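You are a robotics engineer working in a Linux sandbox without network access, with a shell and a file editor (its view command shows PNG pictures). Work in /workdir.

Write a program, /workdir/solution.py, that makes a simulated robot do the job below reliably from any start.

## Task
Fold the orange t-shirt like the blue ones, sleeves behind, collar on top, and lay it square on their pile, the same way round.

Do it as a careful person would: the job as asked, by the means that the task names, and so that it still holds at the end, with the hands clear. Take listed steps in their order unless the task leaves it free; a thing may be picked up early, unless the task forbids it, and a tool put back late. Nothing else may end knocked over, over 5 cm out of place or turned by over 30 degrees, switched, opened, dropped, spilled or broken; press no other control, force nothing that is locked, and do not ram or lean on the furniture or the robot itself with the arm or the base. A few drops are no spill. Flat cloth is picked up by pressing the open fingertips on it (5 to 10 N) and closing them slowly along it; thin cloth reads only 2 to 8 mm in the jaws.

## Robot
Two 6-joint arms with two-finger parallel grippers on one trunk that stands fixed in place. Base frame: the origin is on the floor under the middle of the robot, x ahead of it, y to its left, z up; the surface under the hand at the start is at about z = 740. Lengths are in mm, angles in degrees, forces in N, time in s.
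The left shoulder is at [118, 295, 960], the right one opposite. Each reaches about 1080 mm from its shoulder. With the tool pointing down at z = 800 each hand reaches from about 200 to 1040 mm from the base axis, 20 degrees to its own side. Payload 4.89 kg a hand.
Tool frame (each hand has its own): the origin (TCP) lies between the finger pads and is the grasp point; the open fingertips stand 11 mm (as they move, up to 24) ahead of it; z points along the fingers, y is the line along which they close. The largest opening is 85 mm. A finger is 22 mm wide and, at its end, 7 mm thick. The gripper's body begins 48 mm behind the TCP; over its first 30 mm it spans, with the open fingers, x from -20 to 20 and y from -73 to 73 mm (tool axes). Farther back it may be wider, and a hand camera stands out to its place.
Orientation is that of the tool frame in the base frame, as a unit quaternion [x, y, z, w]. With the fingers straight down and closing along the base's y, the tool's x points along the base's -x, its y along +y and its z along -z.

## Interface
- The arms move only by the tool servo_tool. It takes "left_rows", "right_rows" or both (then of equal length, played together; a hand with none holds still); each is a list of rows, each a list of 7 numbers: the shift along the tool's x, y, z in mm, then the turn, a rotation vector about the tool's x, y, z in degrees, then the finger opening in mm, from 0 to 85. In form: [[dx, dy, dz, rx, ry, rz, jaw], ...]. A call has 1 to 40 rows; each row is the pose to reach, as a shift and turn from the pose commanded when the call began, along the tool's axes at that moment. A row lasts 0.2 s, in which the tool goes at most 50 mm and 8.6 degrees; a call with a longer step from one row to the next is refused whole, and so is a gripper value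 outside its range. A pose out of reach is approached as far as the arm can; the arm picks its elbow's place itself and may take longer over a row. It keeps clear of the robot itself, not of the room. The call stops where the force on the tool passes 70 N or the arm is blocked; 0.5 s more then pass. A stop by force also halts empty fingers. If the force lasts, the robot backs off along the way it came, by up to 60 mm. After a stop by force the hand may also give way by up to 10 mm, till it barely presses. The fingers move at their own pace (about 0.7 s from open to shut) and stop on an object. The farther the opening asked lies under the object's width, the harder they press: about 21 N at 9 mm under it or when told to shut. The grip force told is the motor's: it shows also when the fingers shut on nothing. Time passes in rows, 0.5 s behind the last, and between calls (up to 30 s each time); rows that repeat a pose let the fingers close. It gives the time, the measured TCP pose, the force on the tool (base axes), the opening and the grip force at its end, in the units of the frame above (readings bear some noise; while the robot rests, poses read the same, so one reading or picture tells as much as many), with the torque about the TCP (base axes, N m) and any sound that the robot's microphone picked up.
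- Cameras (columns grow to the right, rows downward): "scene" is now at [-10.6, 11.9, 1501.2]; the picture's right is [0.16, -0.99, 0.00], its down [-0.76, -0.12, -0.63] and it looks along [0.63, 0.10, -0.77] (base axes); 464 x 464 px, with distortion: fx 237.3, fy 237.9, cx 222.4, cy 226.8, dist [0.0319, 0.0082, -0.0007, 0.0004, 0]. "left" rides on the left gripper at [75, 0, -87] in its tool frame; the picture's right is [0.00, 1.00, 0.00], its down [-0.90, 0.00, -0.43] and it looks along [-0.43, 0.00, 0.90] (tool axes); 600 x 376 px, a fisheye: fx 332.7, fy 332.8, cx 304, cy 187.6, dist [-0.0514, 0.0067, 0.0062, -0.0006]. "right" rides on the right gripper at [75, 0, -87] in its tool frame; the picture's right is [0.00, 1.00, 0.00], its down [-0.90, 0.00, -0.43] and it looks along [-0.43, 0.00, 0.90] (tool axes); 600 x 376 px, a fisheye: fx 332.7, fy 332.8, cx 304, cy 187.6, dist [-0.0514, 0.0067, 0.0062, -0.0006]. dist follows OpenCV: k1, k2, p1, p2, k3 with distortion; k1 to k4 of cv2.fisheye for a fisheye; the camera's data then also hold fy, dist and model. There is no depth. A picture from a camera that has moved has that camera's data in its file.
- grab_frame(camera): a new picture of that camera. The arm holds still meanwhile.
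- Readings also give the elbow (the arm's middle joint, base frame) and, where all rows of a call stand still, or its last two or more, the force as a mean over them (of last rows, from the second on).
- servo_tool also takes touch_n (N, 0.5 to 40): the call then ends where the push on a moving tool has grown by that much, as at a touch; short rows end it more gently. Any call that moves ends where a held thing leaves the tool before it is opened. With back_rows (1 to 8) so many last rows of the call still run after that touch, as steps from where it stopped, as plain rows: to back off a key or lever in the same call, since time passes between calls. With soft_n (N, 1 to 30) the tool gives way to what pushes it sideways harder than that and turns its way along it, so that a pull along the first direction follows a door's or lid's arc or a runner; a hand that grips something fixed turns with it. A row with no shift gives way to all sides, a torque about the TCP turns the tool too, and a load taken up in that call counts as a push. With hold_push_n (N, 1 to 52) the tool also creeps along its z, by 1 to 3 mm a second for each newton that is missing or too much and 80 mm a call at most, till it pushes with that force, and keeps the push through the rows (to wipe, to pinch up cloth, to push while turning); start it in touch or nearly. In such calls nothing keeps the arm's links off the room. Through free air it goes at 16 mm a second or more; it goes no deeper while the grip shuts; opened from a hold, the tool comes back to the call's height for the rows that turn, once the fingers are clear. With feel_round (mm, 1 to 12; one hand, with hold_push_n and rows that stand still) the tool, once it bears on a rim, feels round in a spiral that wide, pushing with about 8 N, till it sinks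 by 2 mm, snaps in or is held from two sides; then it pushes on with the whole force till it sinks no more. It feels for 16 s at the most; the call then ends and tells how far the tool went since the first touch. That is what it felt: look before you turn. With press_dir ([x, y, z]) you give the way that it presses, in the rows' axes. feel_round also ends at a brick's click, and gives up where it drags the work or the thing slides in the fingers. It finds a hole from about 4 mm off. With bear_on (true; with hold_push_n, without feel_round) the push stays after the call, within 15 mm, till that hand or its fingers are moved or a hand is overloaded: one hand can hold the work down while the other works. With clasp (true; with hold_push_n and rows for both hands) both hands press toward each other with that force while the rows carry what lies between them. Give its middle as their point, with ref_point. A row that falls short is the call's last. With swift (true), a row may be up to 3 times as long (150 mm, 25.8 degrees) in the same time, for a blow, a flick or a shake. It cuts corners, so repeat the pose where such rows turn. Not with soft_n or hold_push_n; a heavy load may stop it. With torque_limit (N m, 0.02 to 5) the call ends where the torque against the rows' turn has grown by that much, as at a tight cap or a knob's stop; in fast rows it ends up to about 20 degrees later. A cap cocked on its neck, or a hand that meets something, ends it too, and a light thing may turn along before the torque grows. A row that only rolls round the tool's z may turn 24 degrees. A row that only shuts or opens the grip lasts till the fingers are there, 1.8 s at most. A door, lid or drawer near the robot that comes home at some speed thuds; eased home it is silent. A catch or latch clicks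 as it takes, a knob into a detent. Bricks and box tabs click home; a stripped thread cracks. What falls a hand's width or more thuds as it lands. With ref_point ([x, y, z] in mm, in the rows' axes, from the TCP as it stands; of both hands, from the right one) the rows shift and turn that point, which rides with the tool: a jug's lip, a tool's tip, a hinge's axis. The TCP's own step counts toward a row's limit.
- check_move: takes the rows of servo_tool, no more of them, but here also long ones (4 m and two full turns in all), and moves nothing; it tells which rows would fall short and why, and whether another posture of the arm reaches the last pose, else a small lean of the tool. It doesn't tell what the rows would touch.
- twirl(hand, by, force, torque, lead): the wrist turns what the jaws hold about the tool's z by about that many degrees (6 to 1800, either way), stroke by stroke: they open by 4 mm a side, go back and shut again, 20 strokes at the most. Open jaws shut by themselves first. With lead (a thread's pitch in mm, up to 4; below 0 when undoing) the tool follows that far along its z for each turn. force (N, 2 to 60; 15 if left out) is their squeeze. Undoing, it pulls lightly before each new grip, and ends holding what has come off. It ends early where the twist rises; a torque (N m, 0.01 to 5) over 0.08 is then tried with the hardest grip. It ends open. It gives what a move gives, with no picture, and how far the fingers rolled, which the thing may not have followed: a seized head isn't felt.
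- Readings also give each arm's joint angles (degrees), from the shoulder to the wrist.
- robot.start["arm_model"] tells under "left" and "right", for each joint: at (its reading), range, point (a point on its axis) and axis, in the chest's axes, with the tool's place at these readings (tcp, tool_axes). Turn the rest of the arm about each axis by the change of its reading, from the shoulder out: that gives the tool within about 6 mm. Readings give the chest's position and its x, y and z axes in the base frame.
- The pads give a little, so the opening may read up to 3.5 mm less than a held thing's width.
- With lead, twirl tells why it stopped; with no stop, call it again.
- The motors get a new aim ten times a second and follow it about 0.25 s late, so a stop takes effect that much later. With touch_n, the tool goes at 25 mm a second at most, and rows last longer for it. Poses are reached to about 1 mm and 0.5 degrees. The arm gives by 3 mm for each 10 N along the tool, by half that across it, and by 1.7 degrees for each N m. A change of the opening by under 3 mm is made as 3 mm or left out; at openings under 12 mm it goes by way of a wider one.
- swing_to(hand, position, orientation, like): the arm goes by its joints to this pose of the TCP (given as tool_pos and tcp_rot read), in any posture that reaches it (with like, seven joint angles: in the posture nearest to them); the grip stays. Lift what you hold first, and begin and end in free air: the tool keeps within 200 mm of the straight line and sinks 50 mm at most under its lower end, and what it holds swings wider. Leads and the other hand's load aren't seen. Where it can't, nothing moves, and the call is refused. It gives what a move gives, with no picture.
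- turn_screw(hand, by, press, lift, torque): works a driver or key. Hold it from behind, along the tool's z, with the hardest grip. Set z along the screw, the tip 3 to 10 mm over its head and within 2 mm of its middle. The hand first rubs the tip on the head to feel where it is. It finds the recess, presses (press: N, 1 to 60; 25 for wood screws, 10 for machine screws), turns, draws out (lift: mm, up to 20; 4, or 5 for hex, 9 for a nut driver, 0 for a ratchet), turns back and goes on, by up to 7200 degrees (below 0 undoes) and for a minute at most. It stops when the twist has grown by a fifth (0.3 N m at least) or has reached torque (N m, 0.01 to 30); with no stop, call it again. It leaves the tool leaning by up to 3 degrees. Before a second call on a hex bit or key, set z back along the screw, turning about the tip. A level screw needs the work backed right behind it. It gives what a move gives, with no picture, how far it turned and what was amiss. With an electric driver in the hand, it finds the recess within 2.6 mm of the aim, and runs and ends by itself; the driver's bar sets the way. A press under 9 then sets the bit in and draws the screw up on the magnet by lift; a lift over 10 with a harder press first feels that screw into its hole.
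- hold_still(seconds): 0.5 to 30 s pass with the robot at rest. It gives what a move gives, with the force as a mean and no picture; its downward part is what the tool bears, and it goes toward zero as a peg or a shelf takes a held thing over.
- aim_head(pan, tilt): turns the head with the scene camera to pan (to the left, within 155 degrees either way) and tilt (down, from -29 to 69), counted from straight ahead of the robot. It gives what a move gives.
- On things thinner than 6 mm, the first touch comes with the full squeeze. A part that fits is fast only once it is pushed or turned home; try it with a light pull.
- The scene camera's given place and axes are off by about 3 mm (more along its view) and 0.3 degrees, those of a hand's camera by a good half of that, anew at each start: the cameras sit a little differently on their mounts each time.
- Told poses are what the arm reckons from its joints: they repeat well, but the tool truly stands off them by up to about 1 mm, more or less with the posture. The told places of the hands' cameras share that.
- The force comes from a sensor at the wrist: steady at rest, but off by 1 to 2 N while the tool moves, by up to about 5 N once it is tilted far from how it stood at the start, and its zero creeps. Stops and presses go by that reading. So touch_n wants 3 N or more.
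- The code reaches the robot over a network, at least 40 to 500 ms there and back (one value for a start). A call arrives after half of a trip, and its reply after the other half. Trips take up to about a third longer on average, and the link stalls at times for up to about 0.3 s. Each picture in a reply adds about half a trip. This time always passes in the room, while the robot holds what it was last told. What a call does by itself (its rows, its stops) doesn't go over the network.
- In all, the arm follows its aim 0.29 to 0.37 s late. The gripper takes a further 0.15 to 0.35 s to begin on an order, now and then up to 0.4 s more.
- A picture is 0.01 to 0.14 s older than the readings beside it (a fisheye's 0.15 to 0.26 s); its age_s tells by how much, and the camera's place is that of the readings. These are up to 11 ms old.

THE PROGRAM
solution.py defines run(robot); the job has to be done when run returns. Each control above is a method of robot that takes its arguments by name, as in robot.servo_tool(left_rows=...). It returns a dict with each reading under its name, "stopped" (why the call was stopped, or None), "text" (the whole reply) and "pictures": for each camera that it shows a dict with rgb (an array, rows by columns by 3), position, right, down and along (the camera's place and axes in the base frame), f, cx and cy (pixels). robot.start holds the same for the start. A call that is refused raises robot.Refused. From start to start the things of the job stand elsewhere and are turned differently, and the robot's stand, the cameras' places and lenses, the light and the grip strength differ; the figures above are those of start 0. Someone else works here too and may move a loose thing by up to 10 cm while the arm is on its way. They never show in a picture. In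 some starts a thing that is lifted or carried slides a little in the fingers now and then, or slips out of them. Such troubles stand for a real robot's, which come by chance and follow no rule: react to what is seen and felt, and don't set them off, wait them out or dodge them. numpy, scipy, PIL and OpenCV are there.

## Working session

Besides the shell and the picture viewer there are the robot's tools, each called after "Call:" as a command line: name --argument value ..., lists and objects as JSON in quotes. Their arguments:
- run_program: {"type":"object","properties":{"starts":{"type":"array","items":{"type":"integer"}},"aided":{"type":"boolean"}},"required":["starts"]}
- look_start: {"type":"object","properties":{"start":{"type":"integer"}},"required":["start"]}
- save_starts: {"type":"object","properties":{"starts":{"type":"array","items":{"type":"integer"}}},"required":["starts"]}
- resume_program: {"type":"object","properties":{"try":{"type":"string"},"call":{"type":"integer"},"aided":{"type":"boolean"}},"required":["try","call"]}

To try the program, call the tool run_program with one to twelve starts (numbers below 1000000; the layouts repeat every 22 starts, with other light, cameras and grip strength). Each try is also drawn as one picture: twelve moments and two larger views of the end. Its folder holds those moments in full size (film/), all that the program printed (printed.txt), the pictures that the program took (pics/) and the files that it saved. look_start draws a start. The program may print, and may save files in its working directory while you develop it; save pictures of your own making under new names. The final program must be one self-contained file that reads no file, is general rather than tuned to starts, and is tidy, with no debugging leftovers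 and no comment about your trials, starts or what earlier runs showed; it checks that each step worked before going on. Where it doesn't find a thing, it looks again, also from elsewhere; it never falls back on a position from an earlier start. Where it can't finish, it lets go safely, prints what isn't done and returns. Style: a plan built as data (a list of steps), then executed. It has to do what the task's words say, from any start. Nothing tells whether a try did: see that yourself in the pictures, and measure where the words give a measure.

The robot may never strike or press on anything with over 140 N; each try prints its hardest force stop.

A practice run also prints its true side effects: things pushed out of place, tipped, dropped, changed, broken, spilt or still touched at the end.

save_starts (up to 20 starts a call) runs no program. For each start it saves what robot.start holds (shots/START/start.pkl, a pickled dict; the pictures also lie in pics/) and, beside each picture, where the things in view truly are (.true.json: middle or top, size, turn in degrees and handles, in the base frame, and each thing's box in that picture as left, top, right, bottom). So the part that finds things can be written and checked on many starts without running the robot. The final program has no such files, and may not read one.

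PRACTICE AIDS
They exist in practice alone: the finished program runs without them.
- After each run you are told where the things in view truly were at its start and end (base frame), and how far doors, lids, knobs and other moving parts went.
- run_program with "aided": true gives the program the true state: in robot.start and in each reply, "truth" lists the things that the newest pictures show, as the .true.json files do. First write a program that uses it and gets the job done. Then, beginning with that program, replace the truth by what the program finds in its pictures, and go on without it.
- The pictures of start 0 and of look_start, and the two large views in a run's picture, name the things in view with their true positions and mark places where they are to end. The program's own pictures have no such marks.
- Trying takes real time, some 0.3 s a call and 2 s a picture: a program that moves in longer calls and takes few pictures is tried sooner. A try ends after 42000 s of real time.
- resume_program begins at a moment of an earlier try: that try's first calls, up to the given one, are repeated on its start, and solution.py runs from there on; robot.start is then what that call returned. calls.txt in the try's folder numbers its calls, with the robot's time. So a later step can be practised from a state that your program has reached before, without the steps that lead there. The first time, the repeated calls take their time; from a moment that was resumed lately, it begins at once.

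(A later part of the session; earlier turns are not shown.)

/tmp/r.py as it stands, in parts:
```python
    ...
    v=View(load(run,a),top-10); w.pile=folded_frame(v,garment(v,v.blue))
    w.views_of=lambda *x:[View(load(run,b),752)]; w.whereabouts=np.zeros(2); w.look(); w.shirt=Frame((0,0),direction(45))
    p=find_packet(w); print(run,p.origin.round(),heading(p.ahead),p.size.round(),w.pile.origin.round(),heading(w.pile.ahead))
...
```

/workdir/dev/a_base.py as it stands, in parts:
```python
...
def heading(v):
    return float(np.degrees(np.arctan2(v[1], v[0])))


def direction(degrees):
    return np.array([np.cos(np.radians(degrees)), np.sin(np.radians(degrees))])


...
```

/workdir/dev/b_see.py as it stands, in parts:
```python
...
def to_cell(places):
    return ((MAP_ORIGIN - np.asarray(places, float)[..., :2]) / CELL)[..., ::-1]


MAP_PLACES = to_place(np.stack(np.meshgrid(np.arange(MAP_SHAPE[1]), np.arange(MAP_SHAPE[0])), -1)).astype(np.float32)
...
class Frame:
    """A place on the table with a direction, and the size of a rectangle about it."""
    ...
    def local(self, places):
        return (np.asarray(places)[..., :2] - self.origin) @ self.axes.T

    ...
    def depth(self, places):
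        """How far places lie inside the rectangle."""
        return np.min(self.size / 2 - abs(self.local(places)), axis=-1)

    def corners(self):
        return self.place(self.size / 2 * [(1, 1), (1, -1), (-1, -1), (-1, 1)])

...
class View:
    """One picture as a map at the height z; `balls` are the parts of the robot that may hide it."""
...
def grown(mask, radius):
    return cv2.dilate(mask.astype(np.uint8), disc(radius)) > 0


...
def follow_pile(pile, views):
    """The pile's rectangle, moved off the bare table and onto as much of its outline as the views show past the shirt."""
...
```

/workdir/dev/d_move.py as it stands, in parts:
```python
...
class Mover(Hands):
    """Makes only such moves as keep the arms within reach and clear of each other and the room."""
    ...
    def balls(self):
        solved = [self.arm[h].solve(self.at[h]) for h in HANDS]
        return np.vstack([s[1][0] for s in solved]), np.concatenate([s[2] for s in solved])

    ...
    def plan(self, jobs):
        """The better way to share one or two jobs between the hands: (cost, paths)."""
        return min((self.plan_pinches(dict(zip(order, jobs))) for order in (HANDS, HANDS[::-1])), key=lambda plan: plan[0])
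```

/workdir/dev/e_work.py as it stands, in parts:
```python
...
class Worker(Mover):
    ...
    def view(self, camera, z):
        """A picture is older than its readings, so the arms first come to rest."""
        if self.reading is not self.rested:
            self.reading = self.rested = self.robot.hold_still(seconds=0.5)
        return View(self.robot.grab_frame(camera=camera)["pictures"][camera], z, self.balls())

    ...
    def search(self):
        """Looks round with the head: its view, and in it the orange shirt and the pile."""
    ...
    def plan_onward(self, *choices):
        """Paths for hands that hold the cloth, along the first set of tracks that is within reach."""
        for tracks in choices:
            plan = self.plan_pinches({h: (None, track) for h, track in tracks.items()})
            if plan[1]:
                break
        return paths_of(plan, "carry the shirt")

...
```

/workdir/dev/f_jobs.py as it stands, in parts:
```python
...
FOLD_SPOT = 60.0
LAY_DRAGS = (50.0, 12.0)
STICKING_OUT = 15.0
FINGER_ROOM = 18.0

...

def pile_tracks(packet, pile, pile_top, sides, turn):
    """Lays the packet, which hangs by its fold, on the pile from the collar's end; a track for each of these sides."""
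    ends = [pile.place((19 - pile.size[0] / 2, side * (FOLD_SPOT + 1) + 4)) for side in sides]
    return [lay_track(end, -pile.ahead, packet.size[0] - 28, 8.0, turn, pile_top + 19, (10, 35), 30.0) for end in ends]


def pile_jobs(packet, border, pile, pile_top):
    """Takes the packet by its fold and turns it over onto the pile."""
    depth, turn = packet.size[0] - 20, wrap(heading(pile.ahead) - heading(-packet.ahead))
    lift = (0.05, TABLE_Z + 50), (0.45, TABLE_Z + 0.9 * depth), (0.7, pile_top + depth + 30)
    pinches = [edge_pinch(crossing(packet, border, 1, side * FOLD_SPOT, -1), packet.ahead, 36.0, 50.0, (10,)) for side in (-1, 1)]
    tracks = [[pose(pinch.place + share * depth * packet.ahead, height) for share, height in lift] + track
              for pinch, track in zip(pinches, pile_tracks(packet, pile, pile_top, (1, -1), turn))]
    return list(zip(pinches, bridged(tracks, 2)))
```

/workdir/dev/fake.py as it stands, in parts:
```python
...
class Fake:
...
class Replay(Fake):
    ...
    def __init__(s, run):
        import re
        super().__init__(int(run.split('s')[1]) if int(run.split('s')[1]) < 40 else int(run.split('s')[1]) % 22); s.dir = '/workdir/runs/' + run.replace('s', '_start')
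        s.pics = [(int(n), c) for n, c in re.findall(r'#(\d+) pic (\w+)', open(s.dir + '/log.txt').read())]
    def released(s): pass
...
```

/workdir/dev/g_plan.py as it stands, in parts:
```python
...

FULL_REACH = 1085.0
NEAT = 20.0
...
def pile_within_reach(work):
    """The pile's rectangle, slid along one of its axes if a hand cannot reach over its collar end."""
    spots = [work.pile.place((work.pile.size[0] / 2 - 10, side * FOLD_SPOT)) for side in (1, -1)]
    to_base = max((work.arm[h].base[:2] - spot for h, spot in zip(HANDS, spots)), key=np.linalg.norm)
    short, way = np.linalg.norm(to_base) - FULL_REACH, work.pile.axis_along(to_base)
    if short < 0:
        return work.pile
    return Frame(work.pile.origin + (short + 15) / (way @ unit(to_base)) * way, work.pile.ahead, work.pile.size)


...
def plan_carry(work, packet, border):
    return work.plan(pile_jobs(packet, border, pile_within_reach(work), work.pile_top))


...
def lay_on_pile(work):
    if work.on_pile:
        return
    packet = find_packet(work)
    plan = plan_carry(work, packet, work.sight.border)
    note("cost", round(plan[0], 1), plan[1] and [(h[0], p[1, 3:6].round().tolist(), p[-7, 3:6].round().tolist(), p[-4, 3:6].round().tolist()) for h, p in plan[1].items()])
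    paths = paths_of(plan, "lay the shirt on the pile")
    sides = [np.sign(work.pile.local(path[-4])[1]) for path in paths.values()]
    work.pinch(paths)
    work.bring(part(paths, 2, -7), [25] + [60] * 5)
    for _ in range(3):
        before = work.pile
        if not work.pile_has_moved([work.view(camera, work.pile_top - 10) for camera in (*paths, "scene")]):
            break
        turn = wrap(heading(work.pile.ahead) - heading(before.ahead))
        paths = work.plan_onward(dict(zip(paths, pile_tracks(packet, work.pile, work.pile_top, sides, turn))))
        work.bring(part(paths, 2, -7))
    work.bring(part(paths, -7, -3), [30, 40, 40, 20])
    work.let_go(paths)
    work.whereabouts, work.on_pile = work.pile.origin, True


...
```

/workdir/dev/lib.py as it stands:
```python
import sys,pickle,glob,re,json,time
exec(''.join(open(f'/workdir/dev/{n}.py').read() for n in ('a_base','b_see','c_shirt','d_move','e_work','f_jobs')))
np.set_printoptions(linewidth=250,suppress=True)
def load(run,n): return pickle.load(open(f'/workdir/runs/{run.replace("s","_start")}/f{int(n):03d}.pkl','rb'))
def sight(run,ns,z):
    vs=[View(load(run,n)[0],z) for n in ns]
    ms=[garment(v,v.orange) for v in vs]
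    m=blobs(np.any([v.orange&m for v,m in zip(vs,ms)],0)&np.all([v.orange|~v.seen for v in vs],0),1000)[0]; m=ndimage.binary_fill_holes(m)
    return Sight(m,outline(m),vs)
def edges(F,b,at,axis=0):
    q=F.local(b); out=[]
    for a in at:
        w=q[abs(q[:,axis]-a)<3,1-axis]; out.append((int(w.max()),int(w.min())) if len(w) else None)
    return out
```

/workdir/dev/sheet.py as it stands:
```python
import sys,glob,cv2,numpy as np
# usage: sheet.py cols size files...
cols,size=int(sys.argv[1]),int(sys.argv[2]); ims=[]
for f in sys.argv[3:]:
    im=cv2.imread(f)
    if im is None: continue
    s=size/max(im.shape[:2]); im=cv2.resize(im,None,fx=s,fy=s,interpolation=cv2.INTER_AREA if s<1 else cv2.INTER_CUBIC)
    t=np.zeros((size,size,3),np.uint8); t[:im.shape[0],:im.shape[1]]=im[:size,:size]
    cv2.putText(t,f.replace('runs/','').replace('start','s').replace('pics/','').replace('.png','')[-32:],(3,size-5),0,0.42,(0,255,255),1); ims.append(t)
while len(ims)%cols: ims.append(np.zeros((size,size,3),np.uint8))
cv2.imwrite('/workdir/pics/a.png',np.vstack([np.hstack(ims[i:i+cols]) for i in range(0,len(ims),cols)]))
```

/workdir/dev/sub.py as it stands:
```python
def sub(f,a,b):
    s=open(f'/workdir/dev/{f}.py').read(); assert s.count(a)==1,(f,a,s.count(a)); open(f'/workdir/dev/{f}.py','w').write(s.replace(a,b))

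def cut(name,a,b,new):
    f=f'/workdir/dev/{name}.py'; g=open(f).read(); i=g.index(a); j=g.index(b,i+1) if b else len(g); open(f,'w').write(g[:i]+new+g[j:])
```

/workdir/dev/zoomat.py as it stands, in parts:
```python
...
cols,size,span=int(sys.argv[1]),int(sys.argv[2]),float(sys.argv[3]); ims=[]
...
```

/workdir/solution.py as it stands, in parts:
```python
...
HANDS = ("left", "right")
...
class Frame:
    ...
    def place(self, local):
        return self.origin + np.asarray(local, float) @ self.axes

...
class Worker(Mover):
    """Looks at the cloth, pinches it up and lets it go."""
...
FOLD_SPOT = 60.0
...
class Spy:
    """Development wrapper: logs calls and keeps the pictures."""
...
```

```bash
cd /workdir; cat dev/zoomat.py; python3 dev/zoomat.py 3 420 700 016s10:151:580:-350 016s32:115:580:-350 015s76:$(grep -B3 'cost' runs/015_start76/log.txt | grep pic | tail -1 | sed 's/#\([0-9]*\).*/\1/'):580:-350; for r in 016_start10 016_start32 015_start76 015_start98 015_start120 014_start54; do echo $r; grep -E '^ *(bed|packet|cost|flat)' runs/$r/log.txt | awk '/bed/{if($6!=p && $(NF-1)!=p){print}; p=$(NF-1); next}{print}' | cut -c1-60 | head -14; done
```

```text
import sys,pickle,glob
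# zoomat.py cols size span run:n:x:y ... top views about a place
exec(''.join(open(f'/workdir/dev/{n}.py').read() for n in ('a_base','b_see','c_shirt')))
cols,size,span=int(sys.argv[1]),int(sys.argv[2]),float(sys.argv[3]); ims=[]
for a in sys.argv[4:]:
    run,n,x,y=a.split(':'); p,t=pickle.load(open(f'/workdir/runs/{run.replace("s","_start")}/f{int(n):03d}.pkl','rb'))
    g=np.array([float(x),float(y)])+np.stack(np.meshgrid(*[np.linspace(span/2,-span/2,size)]*2,indexing='ij'),-1)
    im=cv2.remap(p['rgb'],project(p,np.dstack([g,np.full((size,size),745.)])),None,cv2.INTER_CUBIC)
    im=im[:,:,::-1].copy(); cv2.putText(im,a,(3,size-5),0,.45,(0,0,255)); ims.append(im)
while len(ims)%cols: ims.append(ims[0]*0)
cv2.imwrite('/workdir/pics/a.png',np.vstack([np.hstack(ims[i:i+cols]) for i in range(0,len(ims),cols)]))
016_start10
   bed [ 721. -520.] -115 inf inf False
   bed [ 663. -478.] -125 73.8 354.1 False
   flat [14. 13.  5.  8.] [1. 1. 1. 7. 1. 3. 5. 6.]
   bed [ 721. -520.] -115 inf inf False
   bed [ 663. -478.] -125 73.1 353.4 False
   flat [17. 16. 20.  7.] [2. 0. 2. 9. 3. 4. 8. 6.]
   cost 14.1 [('l', [55.0, 0.0, 0.0], [45.0, 7.0, 10.0]), ('
   cost 170.0 [('r', [45.0, -0.0, -0.0], [45.0, 28.0, -28.0]
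   cost 17.8 [('r', [46.0, 21.0, 22.0], [46.0, 32.0, -26.0])
   cost 48.3 [('l', [-46.0, 10.0, -11.0], [-46.0, 28.0, 6.0]
   packet [251. 220.] -6.6
   cost inf None
   bed [1021. -141.] 35 15.8 inf True
016_start32
   bed [ 721. -499.] -115 82.6 362.4 False
   bed [ 666. -475.] -125 62.8 342.1 False
   flat [12. 13.  7. 10.] [ 1.  2.  2.  2.  3. 10.  3.  7.]
   cost 13.3 [('l', [57.0, 0.0, 0.0], [45.0, 7.0, 10.0]), ('
   cost 169.1 [('r', [45.0, -0.0, -0.0], [45.0, 28.0, -29.0]
   cost 17.0 [('r', [45.0, 21.0, 21.0], [45.0, 28.0, -28.0])
   cost 46.2 [('l', [-46.0, 10.0, -11.0], [-46.0, 28.0, 6.0]
   packet [246. 213.] -2.9
   cost inf None
   bed [ 713. -507.] -115 inf inf False
   bed [ 663. -456.] -125 73.9 353.5 False
   flat [7. 7. 3. 1.] [2. 1. 1. 4. 1. 8. 3. 7.]
   bed [1014. -127.] 35 14.8 295.9 True
   bed [1054. -166.] 25 14.6 295.8 True
015_start76
   bed [ 719. -499.] -115 78.6 345.7 False
   bed [ 663. -475.] -125 61.8 328.4 False
   flat [27. 45. 12. 24.] [9. 3. 9. 5. 0. 6. 2. 3.]
   bed [1020. -119.] 35 inf inf False
   bed [1020. -119.] 35 13.7 285.4 True
   bed [1043. -174.] 25 12.0 283.7 True
   bed [1000.  -82.] 55 21.6 223.0 True
   bed [1087. -151.] 25 16.0 200.5 True
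   flat [ 7. 11.  5.  9.] [ 7.  5. 13.  1.  6.  1.  3.  2.]
   cost 13.7 [('l', [26.0, 0.0, 0.0], [45.0, 13.0, 3.0]), ('
   cost 94.9 [('l', [-56.0, 24.0, -35.0], [-56.0, 46.0, -5.0
   cost 18.9 [('l', [-47.0, -0.0, 0.0], [-47.0, -8.0, -28.0]
   packet [233. 197.] -0.9
   cost 44.7 [('l', [-48.0, 10.0, -11.0], [26.0, 27.0, -60.0
015_start98
   bed [ 724. -503.] -115 88.0 355.9 False
   bed [ 658. -469.] -125 72.1 339.6 False
   flat [9. 6. 9. 6.] [2. 1. 1. 8. 2. 5. 4. 9.]
   cost 13.2 [('l', [55.0, 0.0, 0.0], [45.0, 7.0, 10.0]), ('
   cost 169.2 [('r', [45.0, -0.0, -0.0], [45.0, 28.0, -28.0]
   cost 17.1 [('r', [47.0, 21.0, 22.0], [47.0, 29.0, -27.0])
   cost 39.3 [('l', [-44.0, 11.0, -10.0], [-44.0, 29.0, 8.0]
   packet [246. 213.] -2.4
   cost 26.6 [('l', [-46.0, 10.0, -11.0], [-154.0, 36.0, -64
015_start120
   bed [ 722. -500.] -115 83.2 360.7 False
   bed [ 666. -477.] -125 63.2 340.3 False
   flat [10.  6.  8.  2.] [1. 3. 4. 6. 1. 3. 2. 2.]
   cost 13.1 [('l', [54.0, 0.0, 0.0], [45.0, 8.0, 11.0]), ('
   cost 169.1 [('r', [45.0, -0.0, -0.0], [45.0, 28.0, -28.0]
   cost 17.0 [('r', [45.0, 21.0, 21.0], [45.0, 28.0, -29.0])
   cost 46.2 [('l', [-46.0, 10.0, -11.0], [-46.0, 28.0, 6.0]
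   packet [256. 210.] -3.2
   cost 32.0 [('l', [-49.0, 0.0, -0.0], [-153.0, 36.0, -64.0
014_start54
   bed [1030. -126.] 35 14.9 284.0 True
   bed [1054. -182.] 25 13.9 282.3 True
   bed [1075. -103.] 35 17.9 281.6 True
   flat [14. 22.  3. 10.] [4. 2. 2. 1. 2. 3. 2. 1.]
```

View /workdir/pics/a.png

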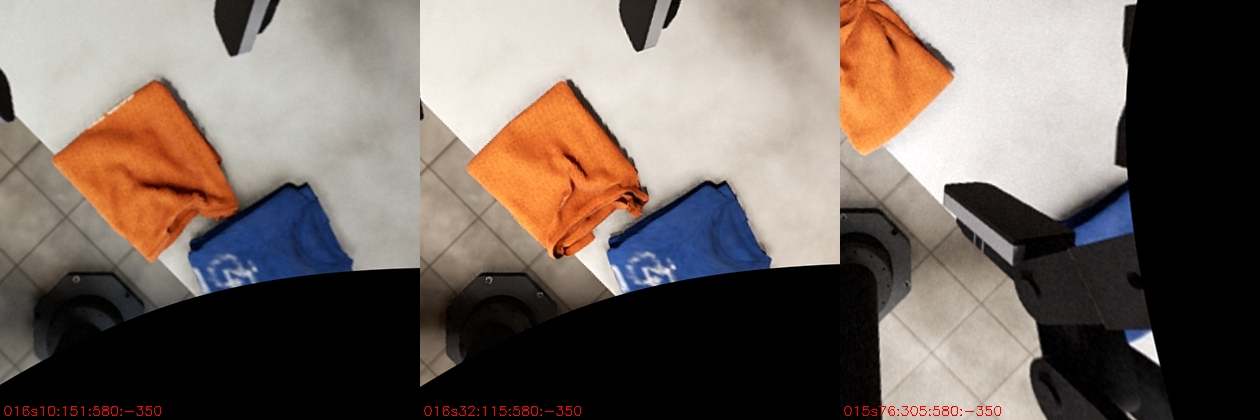

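```bash
cd /workdir; sed -i 's/direction(45)/direction(-135)/' /tmp/r.py; python3 /tmp/r.py
```

```text
016s10 [ 634. -252.] -142.2814714523582 [253. 220.] [ 488. -448.] -62.534447512461945
0 inf [inf, inf, np.float64(3.1), np.float64(2.0)] 1073.0
5 inf [inf, inf, np.float64(3.1), np.float64(2.0)] 1068.0
10 32.09654264923383 [np.float64(23.5), inf, np.float64(3.1), np.float64(2.0)] 1063.0
15 27.050012726744267 [np.float64(18.5), np.float64(24.6), np.float64(3.1), np.float64(2.0)] 1058.0
20 24.977179177557055 [np.float64(13.4), np.float64(19.5), np.float64(3.1), np.float64(2.8)] 1053.0
30 21.1064818523875 [np.float64(11.5), np.float64(15.7), np.float64(3.1), np.float64(3.4)] 1043.0
40 20.306481852388153 [np.float64(9.9), np.float64(14.1), np.float64(3.1), np.float64(3.4)] 1033.0
016s32 [ 638. -241.] -138.9564444025557 [247. 201.] [ 493. -446.] -62.71053714029698
0 inf [inf, inf, np.float64(3.2), np.float64(2.0)] 1074.0
5 29.32288259604857 [np.float64(20.7), np.float64(25.9), np.float64(3.2), np.float64(2.0)] 1069.0
10 24.92775781012107 [np.float64(15.6), np.float64(20.9), np.float64(3.2), np.float64(2.0)] 1064.0
15 24.127158528969364 [np.float64(12.2), np.float64(17.2), np.float64(3.2), np.float64(2.0)] 1059.0
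20 21.870027115761303 [np.float64(11.4), np.float64(15.6), np.float64(3.2), np.float64(2.8)] 1054.0
30 20.270027115762698 [np.float64(9.8), np.float64(14.0), np.float64(3.2), np.float64(3.4)] 1044.0
40 19.470027115763358 [np.float64(9.0), np.float64(13.2), np.float64(3.2), np.float64(3.4)] 1034.0
```

```bash
cd /workdir; cat > /tmp/r2.py <<'E'
import sys,re,pickle,os; sys.path[:0]=['/workdir','/workdir/dev']; os.makedirs('/tmp/hh',exist_ok=True); os.chdir('/tmp/hh')
from solution import *; import solution as S, fake
out=[]
for n in sorted(map(int,os.listdir('/workdir/shots'))):
    F=fake.Fake(n); w=Worker(Spy(F)); w.pile=F.pile
    spots = [w.pile.place((w.pile.size[0] / 2 - 10, side * FOLD_SPOT)) for side in (1, -1)]
    out.append((n,int(max(np.linalg.norm(w.arm[h].base[:2] - spot) for h, spot in zip(HANDS, spots)))))
print(out)
E
python3 /tmp/r2.py; for s in 14 36 18; do echo == $s; grep -v truth runs/016_start$s/log.txt | grep -v '^#' | grep -v unmoved| grep -v '^ *bed' | uniq | cut -c1-120 ; done
```

```text
[(0, 789), (1, 1024), (2, 1125), (3, 1030), (4, 989), (5, 796), (6, 932), (7, 834), (8, 984), (9, 980), (10, 1164), (11, 843), (12, 1022), (13, 797), (14, 1068), (15, 974), (16, 910), (17, 797), (18, 1037), (19, 889), (20, 805), (21, 956), (22, 789), (23, 1026), (24, 1125), (25, 1030), (26, 989), (27, 797), (28, 932), (29, 834), (30, 984), (31, 980), (32, 1164), (33, 843), (34, 1022), (35, 797), (36, 1068), (37, 974), (38, 909), (39, 797)]
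== 14
   {'sidejaw': 24, 'halfjaw': 36, 'hlean': 25, 'spoil': 3}
   table [1004.  -89.] [ 740. 1446.] pile [ 811. -303.] 3.6 [229. 213.] 776.0
   shoulder 17.8 0.0 [  8.  25.  94. 176.]
   area 31636 False [] 0
   spread [1014.   82.] 0
   gap 483 1.8
   shoulder 1.9 0.0 [1. 1. 7. 6.]
   flat [11. 13.  4.  2.] [1. 0. 4. 2. 4. 3. 4. 2.]
   SETBACK on purpose
   shoulder 0.0 0.0 [ 4. 11. 13.  4.]
   area 168396 True [[1121.0, 251.0], [1085.0, 203.0]] 2
   spread [1014.   82.] 0
   gap 515 0.7
   shoulder 2.4 0.0 [10.  2.  3.  0.]
   flat [13. 15.  2.  6.] [4. 2. 1. 1. 2. 1. 1. 3.]
   SETBACK the shirt lies face up
   shoulder 0.0 0.0 [ 3. 13. 15. 10.]
   SETBACK the hands cannot reach to lay the shirt flat
   shoulder 0.0 0.0 [ 2. 13. 15.  8.]
   area 169072 True [[645.0, 336.0]] 1
   spread [1014.   82.] 0
   gap 545 1.0
   shoulder 4.2 0.0 [ 2.  2. 16.  9.]
   flat [18. 28. 11. 19.] [2. 2. 1. 0. 9. 6. 2. 2.]
   SETBACK the shirt does not lie flat
   shoulder 0.0 0.0 [ 7. 18. 28. 18.]
   SETBACK the shoulders do not lie open
   shoulder 0.0 0.0 [ 6. 17. 28. 17.]
   area 162624 True [] 0
   spread [1014.   82.] 0
   gap 545 2.0
   shoulder 3.2 0.0 [22.  1.  4.  0.]
   flat [25. 22.  5. 14.] [1. 4. 2. 1. 3. 1. 3. 3.]
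   SETBACK the shirt lies face up
   shoulder 0.0 0.0 [ 3. 25. 22. 16.]
   SETBACK the shoulders do not lie open
== 36
   {'sidejaw': 24, 'halfjaw': 36, 'hlean': 25, 'spoil': 3}
   table [1017.  -94.] [ 749. 1461.] pile [ 805. -299.] 3.6 [230. 211.] 775.0
   shoulder 18.0 0.0 [  8.  23.  94. 179.]
   area 31480 False [] 0
   spread [1021.   86.] 0
   gap 475 1.8
   shoulder 3.2 0.0 [2. 1. 7. 8.]
   flat [14. 14.  7.  5.] [2. 2. 1. 5. 2. 7. 2. 6.]
   SETBACK on purpose
   shoulder 0.0 0.0 [ 5. 14. 15.  8.]
   area 167764 True [[1126.0, 248.0]] 1
   spread [1021.   86.] 0
   gap 530 0.8
   shoulder 2.7 0.0 [1. 1. 1. 2.]
   flat [99. 99. 68. 66.] [1. 3. 1. 1. 4. 1. 1. 3.]
   cost 64.9 [('l', [-20.0, 14.0, -5.0], [-20.0, 15.0, -41.0]), ('r', [-0.0, 30.0, -0.0], [-0.0, 43.0, 22.0])]
   side [[97, 98, 95, 94, 93, 88, 87], [-206, -225, -218, -172, -171, -171, -171]]
   cost 60.8 [('l', [-1.0, 30.0, -0.0], [-1.0, 34.0, 8.0]), ('r', [19.0, 28.0, 10.0], [19.0, 16.0, 41.0])]
   side [[97, 99, 94, 92, 91, 86, 83], [-99, -97, -96, -94, -90, -86, -81]]
   cost inf None
   SETBACK the hands cannot reach to fold the shirt in half
   shoulder 0.0 0.0 [128. 104.  95.  42.]
   area 71164 False [] 0
   spread [1021.   86.] 0
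   gap 515 2.0
   shoulder 1.4 0.0 [4. 1. 0. 1.]
   flat [21. 30.  6. 31.] [ 1.  1. 12.  1.  3.  2.  6.  0.]
   SETBACK the shirt does not lie flat
   shoulder 0.0 0.0 [ 3. 21. 30. 19.]
   SETBACK the shoulders do not lie open
   shoulder 0.0 0.0 [ 3. 22. 31. 19.]
   area 156292 True [] 0
   spread [1021.   86.] 0
   gap 530 0.6
   shoulder 2.6 0.0 [2. 2. 2. 3.]
   flat [13. 14.  5.  2.] [ 1.  1.  3.  5.  3. 10.  2.  7.]
   SETBACK the shirt lies face up
   shoulder 0.0 0.0 [ 4. 13. 14.  2.]
   SETBACK the hands cannot reach to lay the shirt flat
== 18
   {'sidejaw': 24, 'halfjaw': 36, 'hlean': 25, 'spoil': 3}
   table [955.  57.] [ 734. 1442.] pile [ 829. -299.] 25.4 [230. 212.] 775.0
   shoulder 19.8 0.0 [  7.  27.  98. 183.]
   area 29672 False [] 0
   spread [968. 118.] 0
   gap 486 1.6
   shoulder 1.7 0.0 [ 1.  1. 13.  8.]
   flat [20. 32. 12. 15.] [1. 2. 4. 5. 2. 1. 3. 1.]
   SETBACK the shirt does not lie flat
   shoulder 0.0 0.0 [15. 20. 32. 11.]
   SETBACK the shoulders do not lie open
   shoulder 0.0 0.0 [16. 21. 33. 11.]
   area 164588 True [[1122.0, 162.0], [1073.0, 121.0]] 2
   spread [968. 118.] 0
   gap 545 0.1
   shoulder 3.0 0.0 [1. 1. 0. 1.]
   flat [14. 13.  5.  3.] [1. 1. 2. 6. 1. 0. 1. 2.]
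   SETBACK the shirt lies face up
   shoulder 0.0 0.0 [ 5. 13. 13.  1.]
   SETBACK the hands cannot reach to lay the shirt flat
   shoulder 0.0 0.0 [ 5. 14. 13.  0.]
   area 169224 True [[641.0, 337.0], [660.0, 244.0]] 0
   spread [968. 118.] 0
   gap 545 0.5
   shoulder 2.7 0.0 [1. 1. 1. 5.]
   flat [13. 12.  2.  7.] [1. 1. 2. 1. 3. 0. 2. 1.]
   SETBACK on purpose
   shoulder 0.0 0.0 [ 3. 14. 13.  5.]
   area 168656 True [[1103.0, 147.0]] 1
   spread [968. 118.] 0
   gap 545 0.6
   shoulder 2.7 0.0 [1. 2. 1. 3.]
   flat [13. 16.  5.  6.] [1. 2. 1. 0. 1. 3. 1. 1.]
   SETBACK the shirt lies face up
   shoulder 0.0 0.0 [ 2. 12. 15.  4.]
   SETBACK the hands cannot reach to lay the shirt flat
```

```bash
cd /workdir; python3 dev/sheet.py 8 230 $(ls runs/016_start14/s0*.png | head -8) $(ls runs/016_start18/s0*.png | head -8) $(ls runs/016_start36/s0*{open,flat}.png | sort | head -8)
```

```text
(no output)
```

View /workdir/pics/a.png

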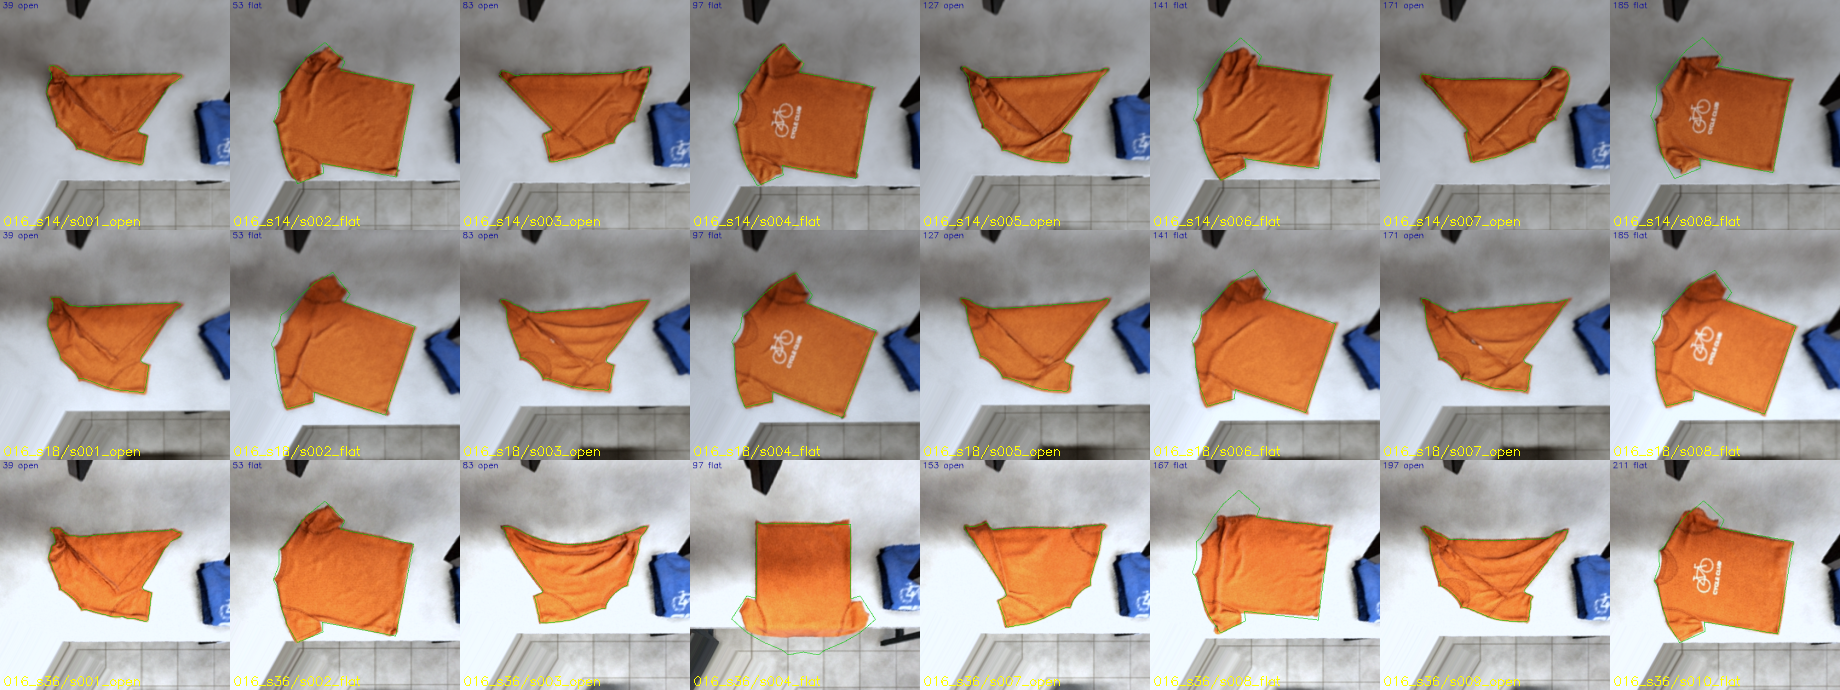

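```bash
cd /workdir; cat > /tmp/f.py <<'E'
exec(open('/workdir/dev/lib.py').read())
import os
cases=[]
for d in sorted(glob.glob('/workdir/runs/01[456]_start*')):
    L=open(d+'/log.txt').read().split('\n'); run=os.path.basename(d).replace('_start','s')
    m=re.search(r'pile \[\s*(\S+)\s+(\S+)\] (\S+) \[\s*(\S+)\s+(\S+)\] (\S+)','\n'.join(L))
    if not m: continue
    x,y,a,s0,s1,top=map(float,m.groups()); P=Frame((x,y),direction(a),(s0,s1)); pics=[]
    for l in L:
        k=re.match(r'#(\d+) pic (\w+)',l)
        if k: pics.append((int(k[1]),k[2]))
        k=re.match(r' *drawn \[.*?\] \[\s*(\S+)\s+(\S+)\] (\S+)',l)
        if k: P=Frame(P.origin+[float(k[1]),float(k[2])],direction(heading(P.ahead)+float(k[3])),P.size)
        k=re.match(r' *back \[\s*(\S+)\s+(\S+)\]',l)
        if k: P=Frame(np.array([x,y])+[float(k[1]),float(k[2])],P.ahead,P.size)
        if l.strip().startswith('follow') and pics[-1][1]=='scene': cases.append((run,[n for n,_ in pics[-3:]],P,top,l.strip()))
pickle.dump([(r,n,(P.origin,P.ahead,P.size),t,l) for r,n,P,t,l in cases],open('/tmp/fc.pkl','wb'))
for c in cases: print(c[0],c[1],c[4],end=' | ')
ims=[]
for run,ns,P,top,l in cases:
    if run not in ('016s24','016s20','016s32') or len(ims)>=12: continue
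    for n in ns:
        v=View(load(run,n)[0],top-10); im=np.clip(v.rgb,0,255).astype('u1').copy(); im[v.blue&~grown(~v.blue,2)^v.blue]=(255,255,0)
        cv2.polylines(im,[to_cell(P.corners()).round().astype('i4')],True,(0,255,0),1)
        c=to_cell(P.origin); im=cv2.resize(cv2.getRectSubPix(im,(240,240),(round(c[0])+.5,round(c[1])+.5)),(300,300)); cv2.putText(im,f'{run}:{n}',(4,16),0,.6,(255,0,0),1); ims.append(im)
cv2.imwrite('/workdir/pics/a.png',np.vstack([np.hstack(ims[i:i+6]) for i in range(0,12,6)])[:,:,::-1])
E
python3 /tmp/f.py
```

```text
014s44 [103, 104, 105] follow [5. 3.] 2.4 | 014s45 [103, 104, 105] follow [ 0. -1.] -1.5 | 014s46 [130, 131, 132] follow [ 8. -4.] 1.6 | 014s47 [138, 139, 140] follow [10. -3.] 3.3 | 014s48 [103, 104, 105] follow [-0.  3.] 3.8 | 014s49 [103, 104, 105] follow [1. 7.] 0.7 | 014s50 [103, 104, 105] follow [-0.  3.] 1.3 | 014s51 [104, 105, 106] follow [-1.  4.] 2.7 | 014s52 [138, 139, 140] follow [3. 7.] -2.0 | 014s63 [120, 121, 122] follow [14.  2.] 3.4 | 015s102 [104, 105, 106] follow [6. 1.] 3.0 | 015s120 [125, 126, 127] follow [-2.  4.] -0.1 | 015s53 [121, 122, 123] follow [2. 3.] 0.7 | 015s55 [103, 104, 105] follow [2. 0.] 3.1 | 015s56 [103, 104, 105] follow [5. 1.] 0.9 | 015s57 [103, 104, 105] follow [-6.  1.] 2.0 | 015s61 [102, 103, 104] follow [-1.  5.] 1.2 | 015s62 [103, 104, 105] follow [7. 5.] 1.1 | 015s64 [103, 104, 105] follow [11. -4.] 1.0 | 015s64 [218, 219, 220] follow [10. -1.] 0.6 | 015s76 [314, 315, 316] follow [ 3. -5.] 5.6 | 015s98 [125, 126, 127] follow [ 0. 10.] -1.2 | 016s15 [128, 129, 130] follow [-1.  6.] 2.8 | 016s16 [103, 104, 105] follow [8. 5.] 1.3 | 016s20 [103, 104, 105] follow [21.  3.] 1.5 | 016s20 [108, 109, 110] follow [-5.  0.] -0.5 | 016s21 [120, 121, 122] follow [-1.  6.] 0.5 | 016s24 [148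, 149, 150] follow [19. -9.] 4.0 | 016s24 [153, 154, 155] follow [-6.  0.] -2.8 | 016s3 [151, 152, 153] follow [ 1. -1.] -0.6 | 016s32 [309, 310, 311] follow [ 7. -3.] 5.5 | 016s8 [138, 139, 140] follow [6. 3.] 1.6 | 
```

View /workdir/pics/a.png

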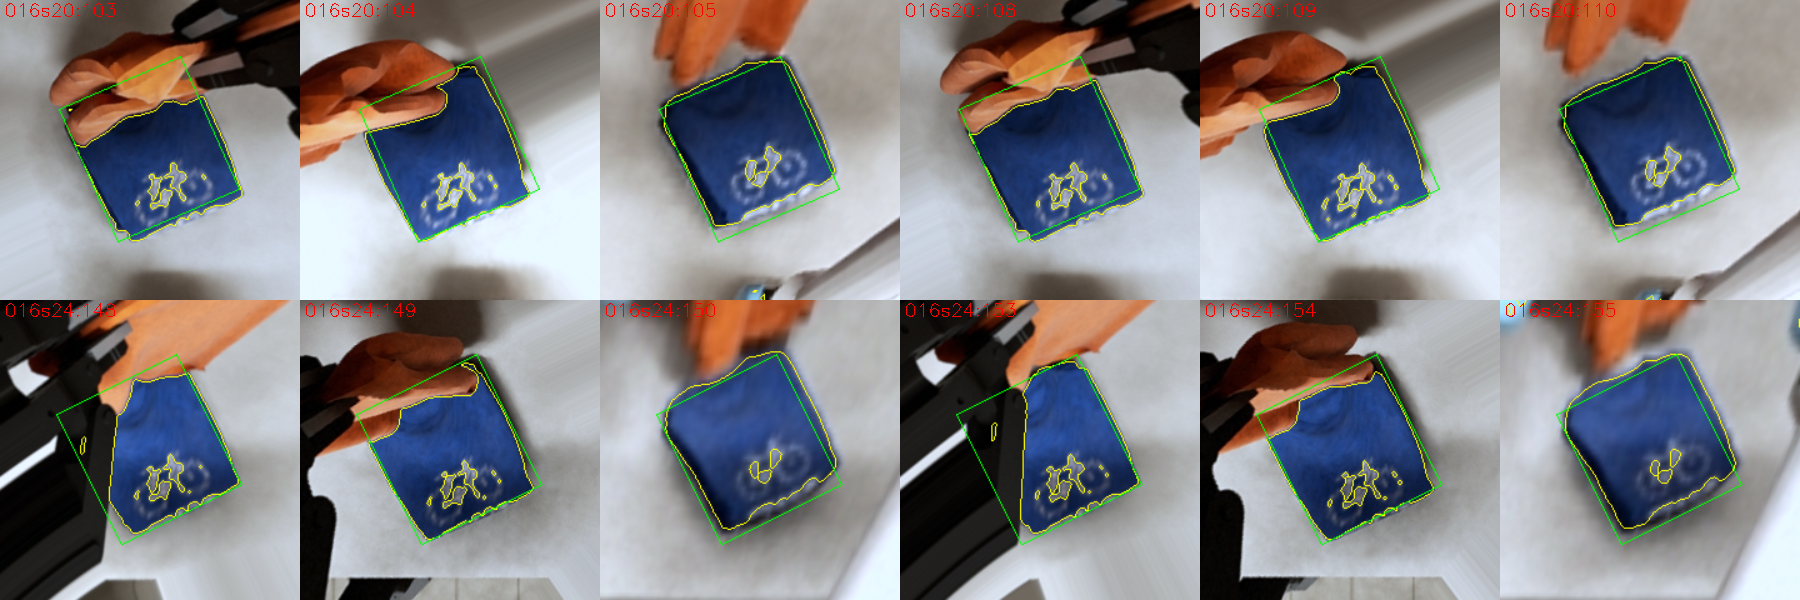

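```bash
cd /workdir; cat > /tmp/f2.py <<'E'
exec(open('/workdir/dev/lib.py').read())
from multiprocessing import Pool
def tool_of(p):
    A=np.array([p['right'],p['down'],p['along']]).T@np.array([[0,1,0],[-.9026,0,-.4305],[-.4305,0,.9026]])
    R=Rotation.from_matrix(A); return np.array(p['position'])-R.apply([75,0,-87]),R.as_quat()
def one(c):
    run,ns,P,top,l=c; P=Frame(*P); n=int(run.split('s')[1])
    st=pickle.load(open(f'/workdir/shots/{n%22}/start.pkl','rb')); pics=[load(run,k)[0] for k in ns]
    for h,p in zip(HANDS,pics): st[h+'_tool_pos'],st[h+'_tcp_rot']=tool_of(p); st[h+'_width']=3
    w=Mover(type('R',(),{'start':st})); vs=[View(p,top-10,w.balls()) for p in pics]
    out=[]
    for V in (vs[:2],):
        rng=np.random.default_rng(n)
        for d in (0,40,70,100):
            Q=Frame(P.origin+d*direction(rng.uniform(0,360)),direction(heading(P.ahead)+(d>0)*rng.uniform(-10,10)),P.size)
            F=follow_pile(Q,V); out.append(np.r_[P.local(F.origin),heading(F.ahead)-heading(P.ahead)].round().astype(int).tolist())
    return run,l[7:],out,[round((v.blue&(P.depth(MAP_PLACES)>0)).sum()*4/P.size.prod(),2).item() for v in vs]
with Pool(4) as p:
    for r in p.map(one,pickle.load(open('/tmp/fc.pkl','rb'))): print(*r)
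E
nproc; time python3 /tmp/f2.py
```

```text
2
014s44 [5. 3.] 2.4 [[1, 0, 0], [1, 0, 0], [1, 0, 0], [1, 0, 0]] [0.8, 0.77, 0.92]
014s45 [ 0. -1.] -1.5 [[3, 0, 0], [3, 0, 0], [3, 0, 0], [3, 0, 0]] [0.28, 0.72, 0.83]
014s46 [ 8. -4.] 1.6 [[6, -4, 0], [6, -4, 0], [6, -4, 0], [6, -4, 0]] [0.64, 0.74, 0.91]
014s47 [10. -3.] 3.3 [[6, -1, 0], [6, -1, 0], [6, -1, 0], [6, -1, 0]] [0.74, 0.74, 0.92]
014s48 [-0.  3.] 3.8 [[-2, 5, 1], [-2, 5, 1], [-2, 5, 1], [-2, 5, 1]] [0.77, 0.74, 0.92]
014s49 [1. 7.] 0.7 [[0, 1, -3], [0, 1, -3], [0, 1, -3], [0, 1, -3]] [0.43, 0.59, 0.8]
014s50 [-0.  3.] 1.3 [[-1, 3, -1], [-1, 3, -1], [-1, 3, -1], [-1, 3, -1]] [0.8, 0.71, 0.88]
014s51 [-1.  4.] 2.7 [[-1, 6, 1], [-1, 6, 1], [-1, 6, 1], [-1, 6, 1]] [0.77, 0.66, 0.9]
014s52 [3. 7.] -2.0 [[-2, 7, 0], [-2, 7, 0], [-2, 7, 0], [-2, 7, 0]] [0.39, 0.72, 0.68]
014s63 [14.  2.] 3.4 [[6, 1, 0], [6, 1, 0], [6, 1, 0], [6, 1, 0]] [0.76, 0.77, 0.89]
015s102 [6. 1.] 3.0 [[1, 3, 1], [1, 3, 1], [1, 3, 1], [1, 3, 1]] [0.59, 0.75, 0.95]
015s120 [-2.  4.] -0.1 [[-1, 4, 0], [-1, 4, 0], [-1, 4, 0], [-1, 4, 0]] [0.14, 0.82, 0.87]
015s53 [2. 3.] 0.7 [[0, 5, 0], [0, 5, 0], [0, 5, 0], [0, 5, 0]] [0.86, 0.78, 0.91]
015s55 [2. 0.] 3.1 [[-3, 3, 0], [-3, 3, -1], [-3, 3, -1], [-3, 3, 0]] [0.75, 0.67, 0.89]
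015s56 [5. 1.] 0.9 [[2, 3, 0], [2, 3, 0], [2, 3, 0], [2, 3, 0]] [0.59, 0.76, 0.9]
015s57 [-6.  1.] 2.0 [[-1, 1, 0], [-1, 1, 0], [-1, 1, 0], [-1, 1, 0]] [0.79, 0.71, 0.89]
015s61 [-1.  5.] 1.2 [[-1, 3, 1], [-1, 3, 1], [-1, 3, 1], [-1, 3, 1]] [0.75, 0.75, 0.89]
015s62 [7. 5.] 1.1 [[8, 2, 1], [8, 2, 1], [8, 2, 1], [8, 2, 1]] [0.76, 0.76, 0.93]
015s64 [11. -4.] 1.0 [[0, -1, 1], [0, -1, 1], [0, -1, 1], [0, -1, 1]] [0.76, 0.74, 0.87]
015s64 [10. -1.] 0.6 [[-1, 3, 0], [-1, 3, 0], [-1, 3, 0], [-1, 3, 0]] [0.5, 0.76, 0.85]
015s76 [ 3. -5.] 5.6 [[-4, -2, -1], [-4, -2, -1], [-4, -2, -1], [-4, -2, -1]] [0.2, 0.79, 0.47]
015s98 [ 0. 10.] -1.2 [[-2, 5, -1], [-2, 5, -1], [-2, 5, -1], [-2, 5, -1]] [0.19, 0.83, 0.86]
016s15 [-1.  6.] 2.8 [[-1, 5, 1], [-1, 5, 1], [-1, 5, 1], [-1, 5, 1]] [0.65, 0.73, 0.92]
016s16 [8. 5.] 1.3 [[-2, 5, -1], [-2, 5, -1], [-2, 5, -1], [-2, 5, -1]] [0.81, 0.79, 0.92]
016s20 [21.  3.] 1.5 [[-2, 6, -1], [-2, 6, -1], [-2, 6, -1], [-2, 6, -1]] [0.69, 0.78, 0.87]
016s20 [-5.  0.] -0.5 [[-3, 6, -1], [-3, 6, -1], [-3, 6, -1], [-3, 6, -1]] [0.79, 0.83, 0.88]
016s21 [-1.  6.] 0.5 [[-1, 5, 0], [-1, 5, 0], [-1, 5, 0], [-1, 5, 0]] [0.82, 0.79, 0.91]
016s24 [19. -9.] 4.0 [[4, -4, -1], [4, -4, -1], [4, -4, -1], [5, -4, -1]] [0.67, 0.78, 0.86]
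016s24 [-6.  0.] -2.8 [[1, 0, 1], [1, 0, 1], [1, 0, 1], [1, 0, 1]] [0.62, 0.83, 0.86]
016s3 [ 1. -1.] -0.6 [[2, 1, -1], [2, 1, -1], [2, 2, -1], [2, 2, -1]] [0.77, 0.78, 0.94]
016s32 [ 7. -3.] 5.5 [[-2, -2, 3], [-2, -2, 3], [-2, -2, 3], [-2, -1, 3]] [0.4, 0.67, 0.55]
016s8 [6. 3.] 1.6 [[4, 3, 1], [4, 3, 1], [4, 3, 1], [4, 3, 1]] [0.37, 0.73, 0.69]
real	0m39.300s
user	1m13.457s
sys	0m1.859s
```

```bash
cd /workdir; mkdir -p old16 && cp dev/*.py old16/; python3 - <<'E'
exec(open('/workdir/dev/sub.py').read())
sub('g_plan','[work.view(camera, work.pile_top - 10) for camera in (*paths, "scene")]','[work.view(h, work.pile_top - 10) for h in HANDS]')
sub('g_plan','FULL_REACH = 1085.0','FULL_REACH = 1082.0')
sub('g_plan','(short + 15)','(short + 20)')
sub('g_plan','''    return work.plan(pile_jobs(packet, border, pile_within_reach(work), work.pile_top))
''','''    plans = (work.plan(pile_jobs(packet, border, pile_within_reach(work), work.pile_top, drag)) for drag in PILE_DRAGS)
    return next((plan for plan in plans if plan[1]), (np.inf, None))
''')
sub('g_plan','work.plan_onward(dict(zip(paths, pile_tracks(packet, work.pile, work.pile_top, sides, turn))))','work.plan_onward(*(dict(zip(paths, pile_tracks(packet, work.pile, work.pile_top, sides, turn, drag))) for drag in PILE_DRAGS))')
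sub('f_jobs','LAY_DRAGS = (50.0, 12.0)\n','LAY_DRAGS = (50.0, 12.0)\nPILE_DRAGS = (8.0, -4.0, -16.0)\n')
sub('f_jobs','def pile_tracks(packet, pile, pile_top, sides, turn):','def pile_tracks(packet, pile, pile_top, sides, turn, drag):')
sub('f_jobs','packet.size[0] - 28, 8.0, turn','packet.size[0] - 28, drag, turn')
sub('f_jobs','def pile_jobs(packet, border, pile, pile_top):','def pile_jobs(packet, border, pile, pile_top, drag):')
sub('f_jobs','pile_top, (1, -1), turn))]','pile_top, (1, -1), turn, drag))]')
sub('f_jobs','19 - pile.size[0] / 2','18 - pile.size[0] / 2')
E
cat dev/zoom.py | head -8; python3 dev/zoomat.py 4 440 620 016s14:140:880:300 016s18:52:880:260 016s36:166:880:300 016s14:52:880:300 016s14:126:850:200 016s18:38:800:220 016s36:152:850:0 016s14:38:850:200; sed -n '/#39 pic/,/#53 pic/p' runs/016_start18/log.txt | grep -v truth | cut -c1-170;  sed -n '/#39 pic/,/#53 pic/p' runs/016_start14/log.txt | grep -v truth | grep -v bed| cut -c1-170
```

```text
import sys,pickle,glob
# zoom.py cols size span z file[:x,y] ...  -> top views from raw pictures; 'raw' z shows the picture itself
exec(''.join(open(f'/workdir/dev/{n}.py').read() for n in ('a_base','b_see','c_shirt')))
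cols,size,span=int(sys.argv[1]),int(sys.argv[2]),float(sys.argv[3]); ims=[]
for a in sys.argv[4:]:
    run,n,z=a.split(':'); p,t=pickle.load(open(f'/workdir/runs/{run.replace("s","_start")}/f{int(n):03d}.pkl','rb'))
    if z=='raw':
        im=p['rgb']; h,w=im.shape[:2]; im=cv2.resize(im,(size,size*h//w)); im=np.vstack([im,np.zeros((size-len(im),size,3),'u1')])
#39 pic right
   shoulder 1.7 0.0 [ 1.  1. 13.  8.]
   shoulder 1.7 0.0 [ 1.  1. 13.  8.]
   bed [880. 394.] 80 60.7 147.6 False
   bed [936. 371.] 70 28.8 115.1 False
   bed [865. 442.] 80 35.7 115.1 False
   bed [474.  58.] 180 122.4 115.1 False
   bed [853. 494.] 90 70.7 115.1 False
   bed [865. 346.] 80 79.0 115.1 False
#40 1385s t=113.0 n=5 l[902,376,874] F[-0.1,0.4,0.1] w33.9 r[667,144,874] F[0.2,-0.6,-0.7] w33.9 
#42 pic left
   unmoved 0 0
#43 pic right
   unmoved 0 0
#44 1400s t=118.0 n=4 l[902,376,766] F[-0.7,0.4,5.7] w33.9 r[667,144,765] F[0.0,-0.5,4.1] w33.9 
#45 1434s t=120.0 n=2 l[903,376,767] F[0.3,-1.5,7.7] w2.3 r[668,143,766] F[1.5,-1.0,7.2] w3.1 
#46 1536s t=124.3 n=16 l[895,-186,1221] F[-1.7,0.6,-0.3] w2.3 r[574,-86,1232] F[3.3,0.6,1.1] w3.1 
#47 1634s t=128.4 n=15 l[1062,239,770] F[-1.8,-0.8,4.0] w2.3 r[734,346,770] F[2.2,0.0,0.7] w2.7 
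#48 1695s t=131.9 n=1 l[1062,240,770] F[-1.1,0.1,2.7] w34.3 r[734,346,771] F[0.8,1.1,4.3] w34.3 
#49 1720s t=134.8 n=5 l[1063,240,891] F[0.1,-0.1,-0.7] w34.3 r[716,324,883] F[0.0,1.3,0.7] w33.9 
#50 1723s t=138.1 n=6 l[635,273,1262] F[0.3,0.2,0.1] w85.0 r[633,20,1263] F[0.4,0.2,0.4] w84.6 
#52 pic left
#53 pic right
#39 pic right
   shoulder 1.9 0.0 [1. 1. 7. 6.]
   shoulder 1.9 0.0 [1. 1. 7. 6.]
#40 1391s t=113.8 n=5 l[960,341,876] F[-0.9,0.0,0.6] w34.3 r[718,110,874] F[1.0,-0.3,0.2] w33.9 
#42 pic left
   unmoved 0 0
#43 pic right
   unmoved 0 0
#44 1404s t=118.5 n=4 l[961,341,767] F[-0.9,-0.1,4.0] w34.3 r[718,111,765] F[-0.8,-0.6,4.8] w33.9 
#45 1437s t=120.7 n=2 l[961,341,768] F[0.5,-1.3,6.7] w2.3 r[719,110,766] F[1.4,-0.6,5.1] w3.1 
#46 1526s t=124.8 n=15 l[976,-74,1180] F[-2.6,0.3,-0.4] w2.3 r[643,-27,1197] F[1.6,-1.1,-0.5] w2.7 
#47 1631s t=129.5 n=14 l[1059,336,772] F[-1.5,0.2,1.1] w2.3 r[714,383,768] F[0.1,-2.7,3.1] w2.7 
#48 1685s t=132.2 n=1 l[1060,336,770] F[-1.0,-0.5,0.6] w34.3 r[715,383,769] F[0.3,-2.3,4.0] w34.7 
#49 1703s t=134.3 n=5 l[1058,335,896] F[-0.8,-0.6,0.3] w34.3 r[706,373,892] F[-0.2,-1.3,0.5] w33.9 
#50 1705s t=137.0 n=6 l[650,336,1263] F[-0.5,-0.8,-0.2] w85.0 r[649,79,1262] F[0.1,-0.7,0.1] w85.0 
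#52 pic left
#53 pic right
```

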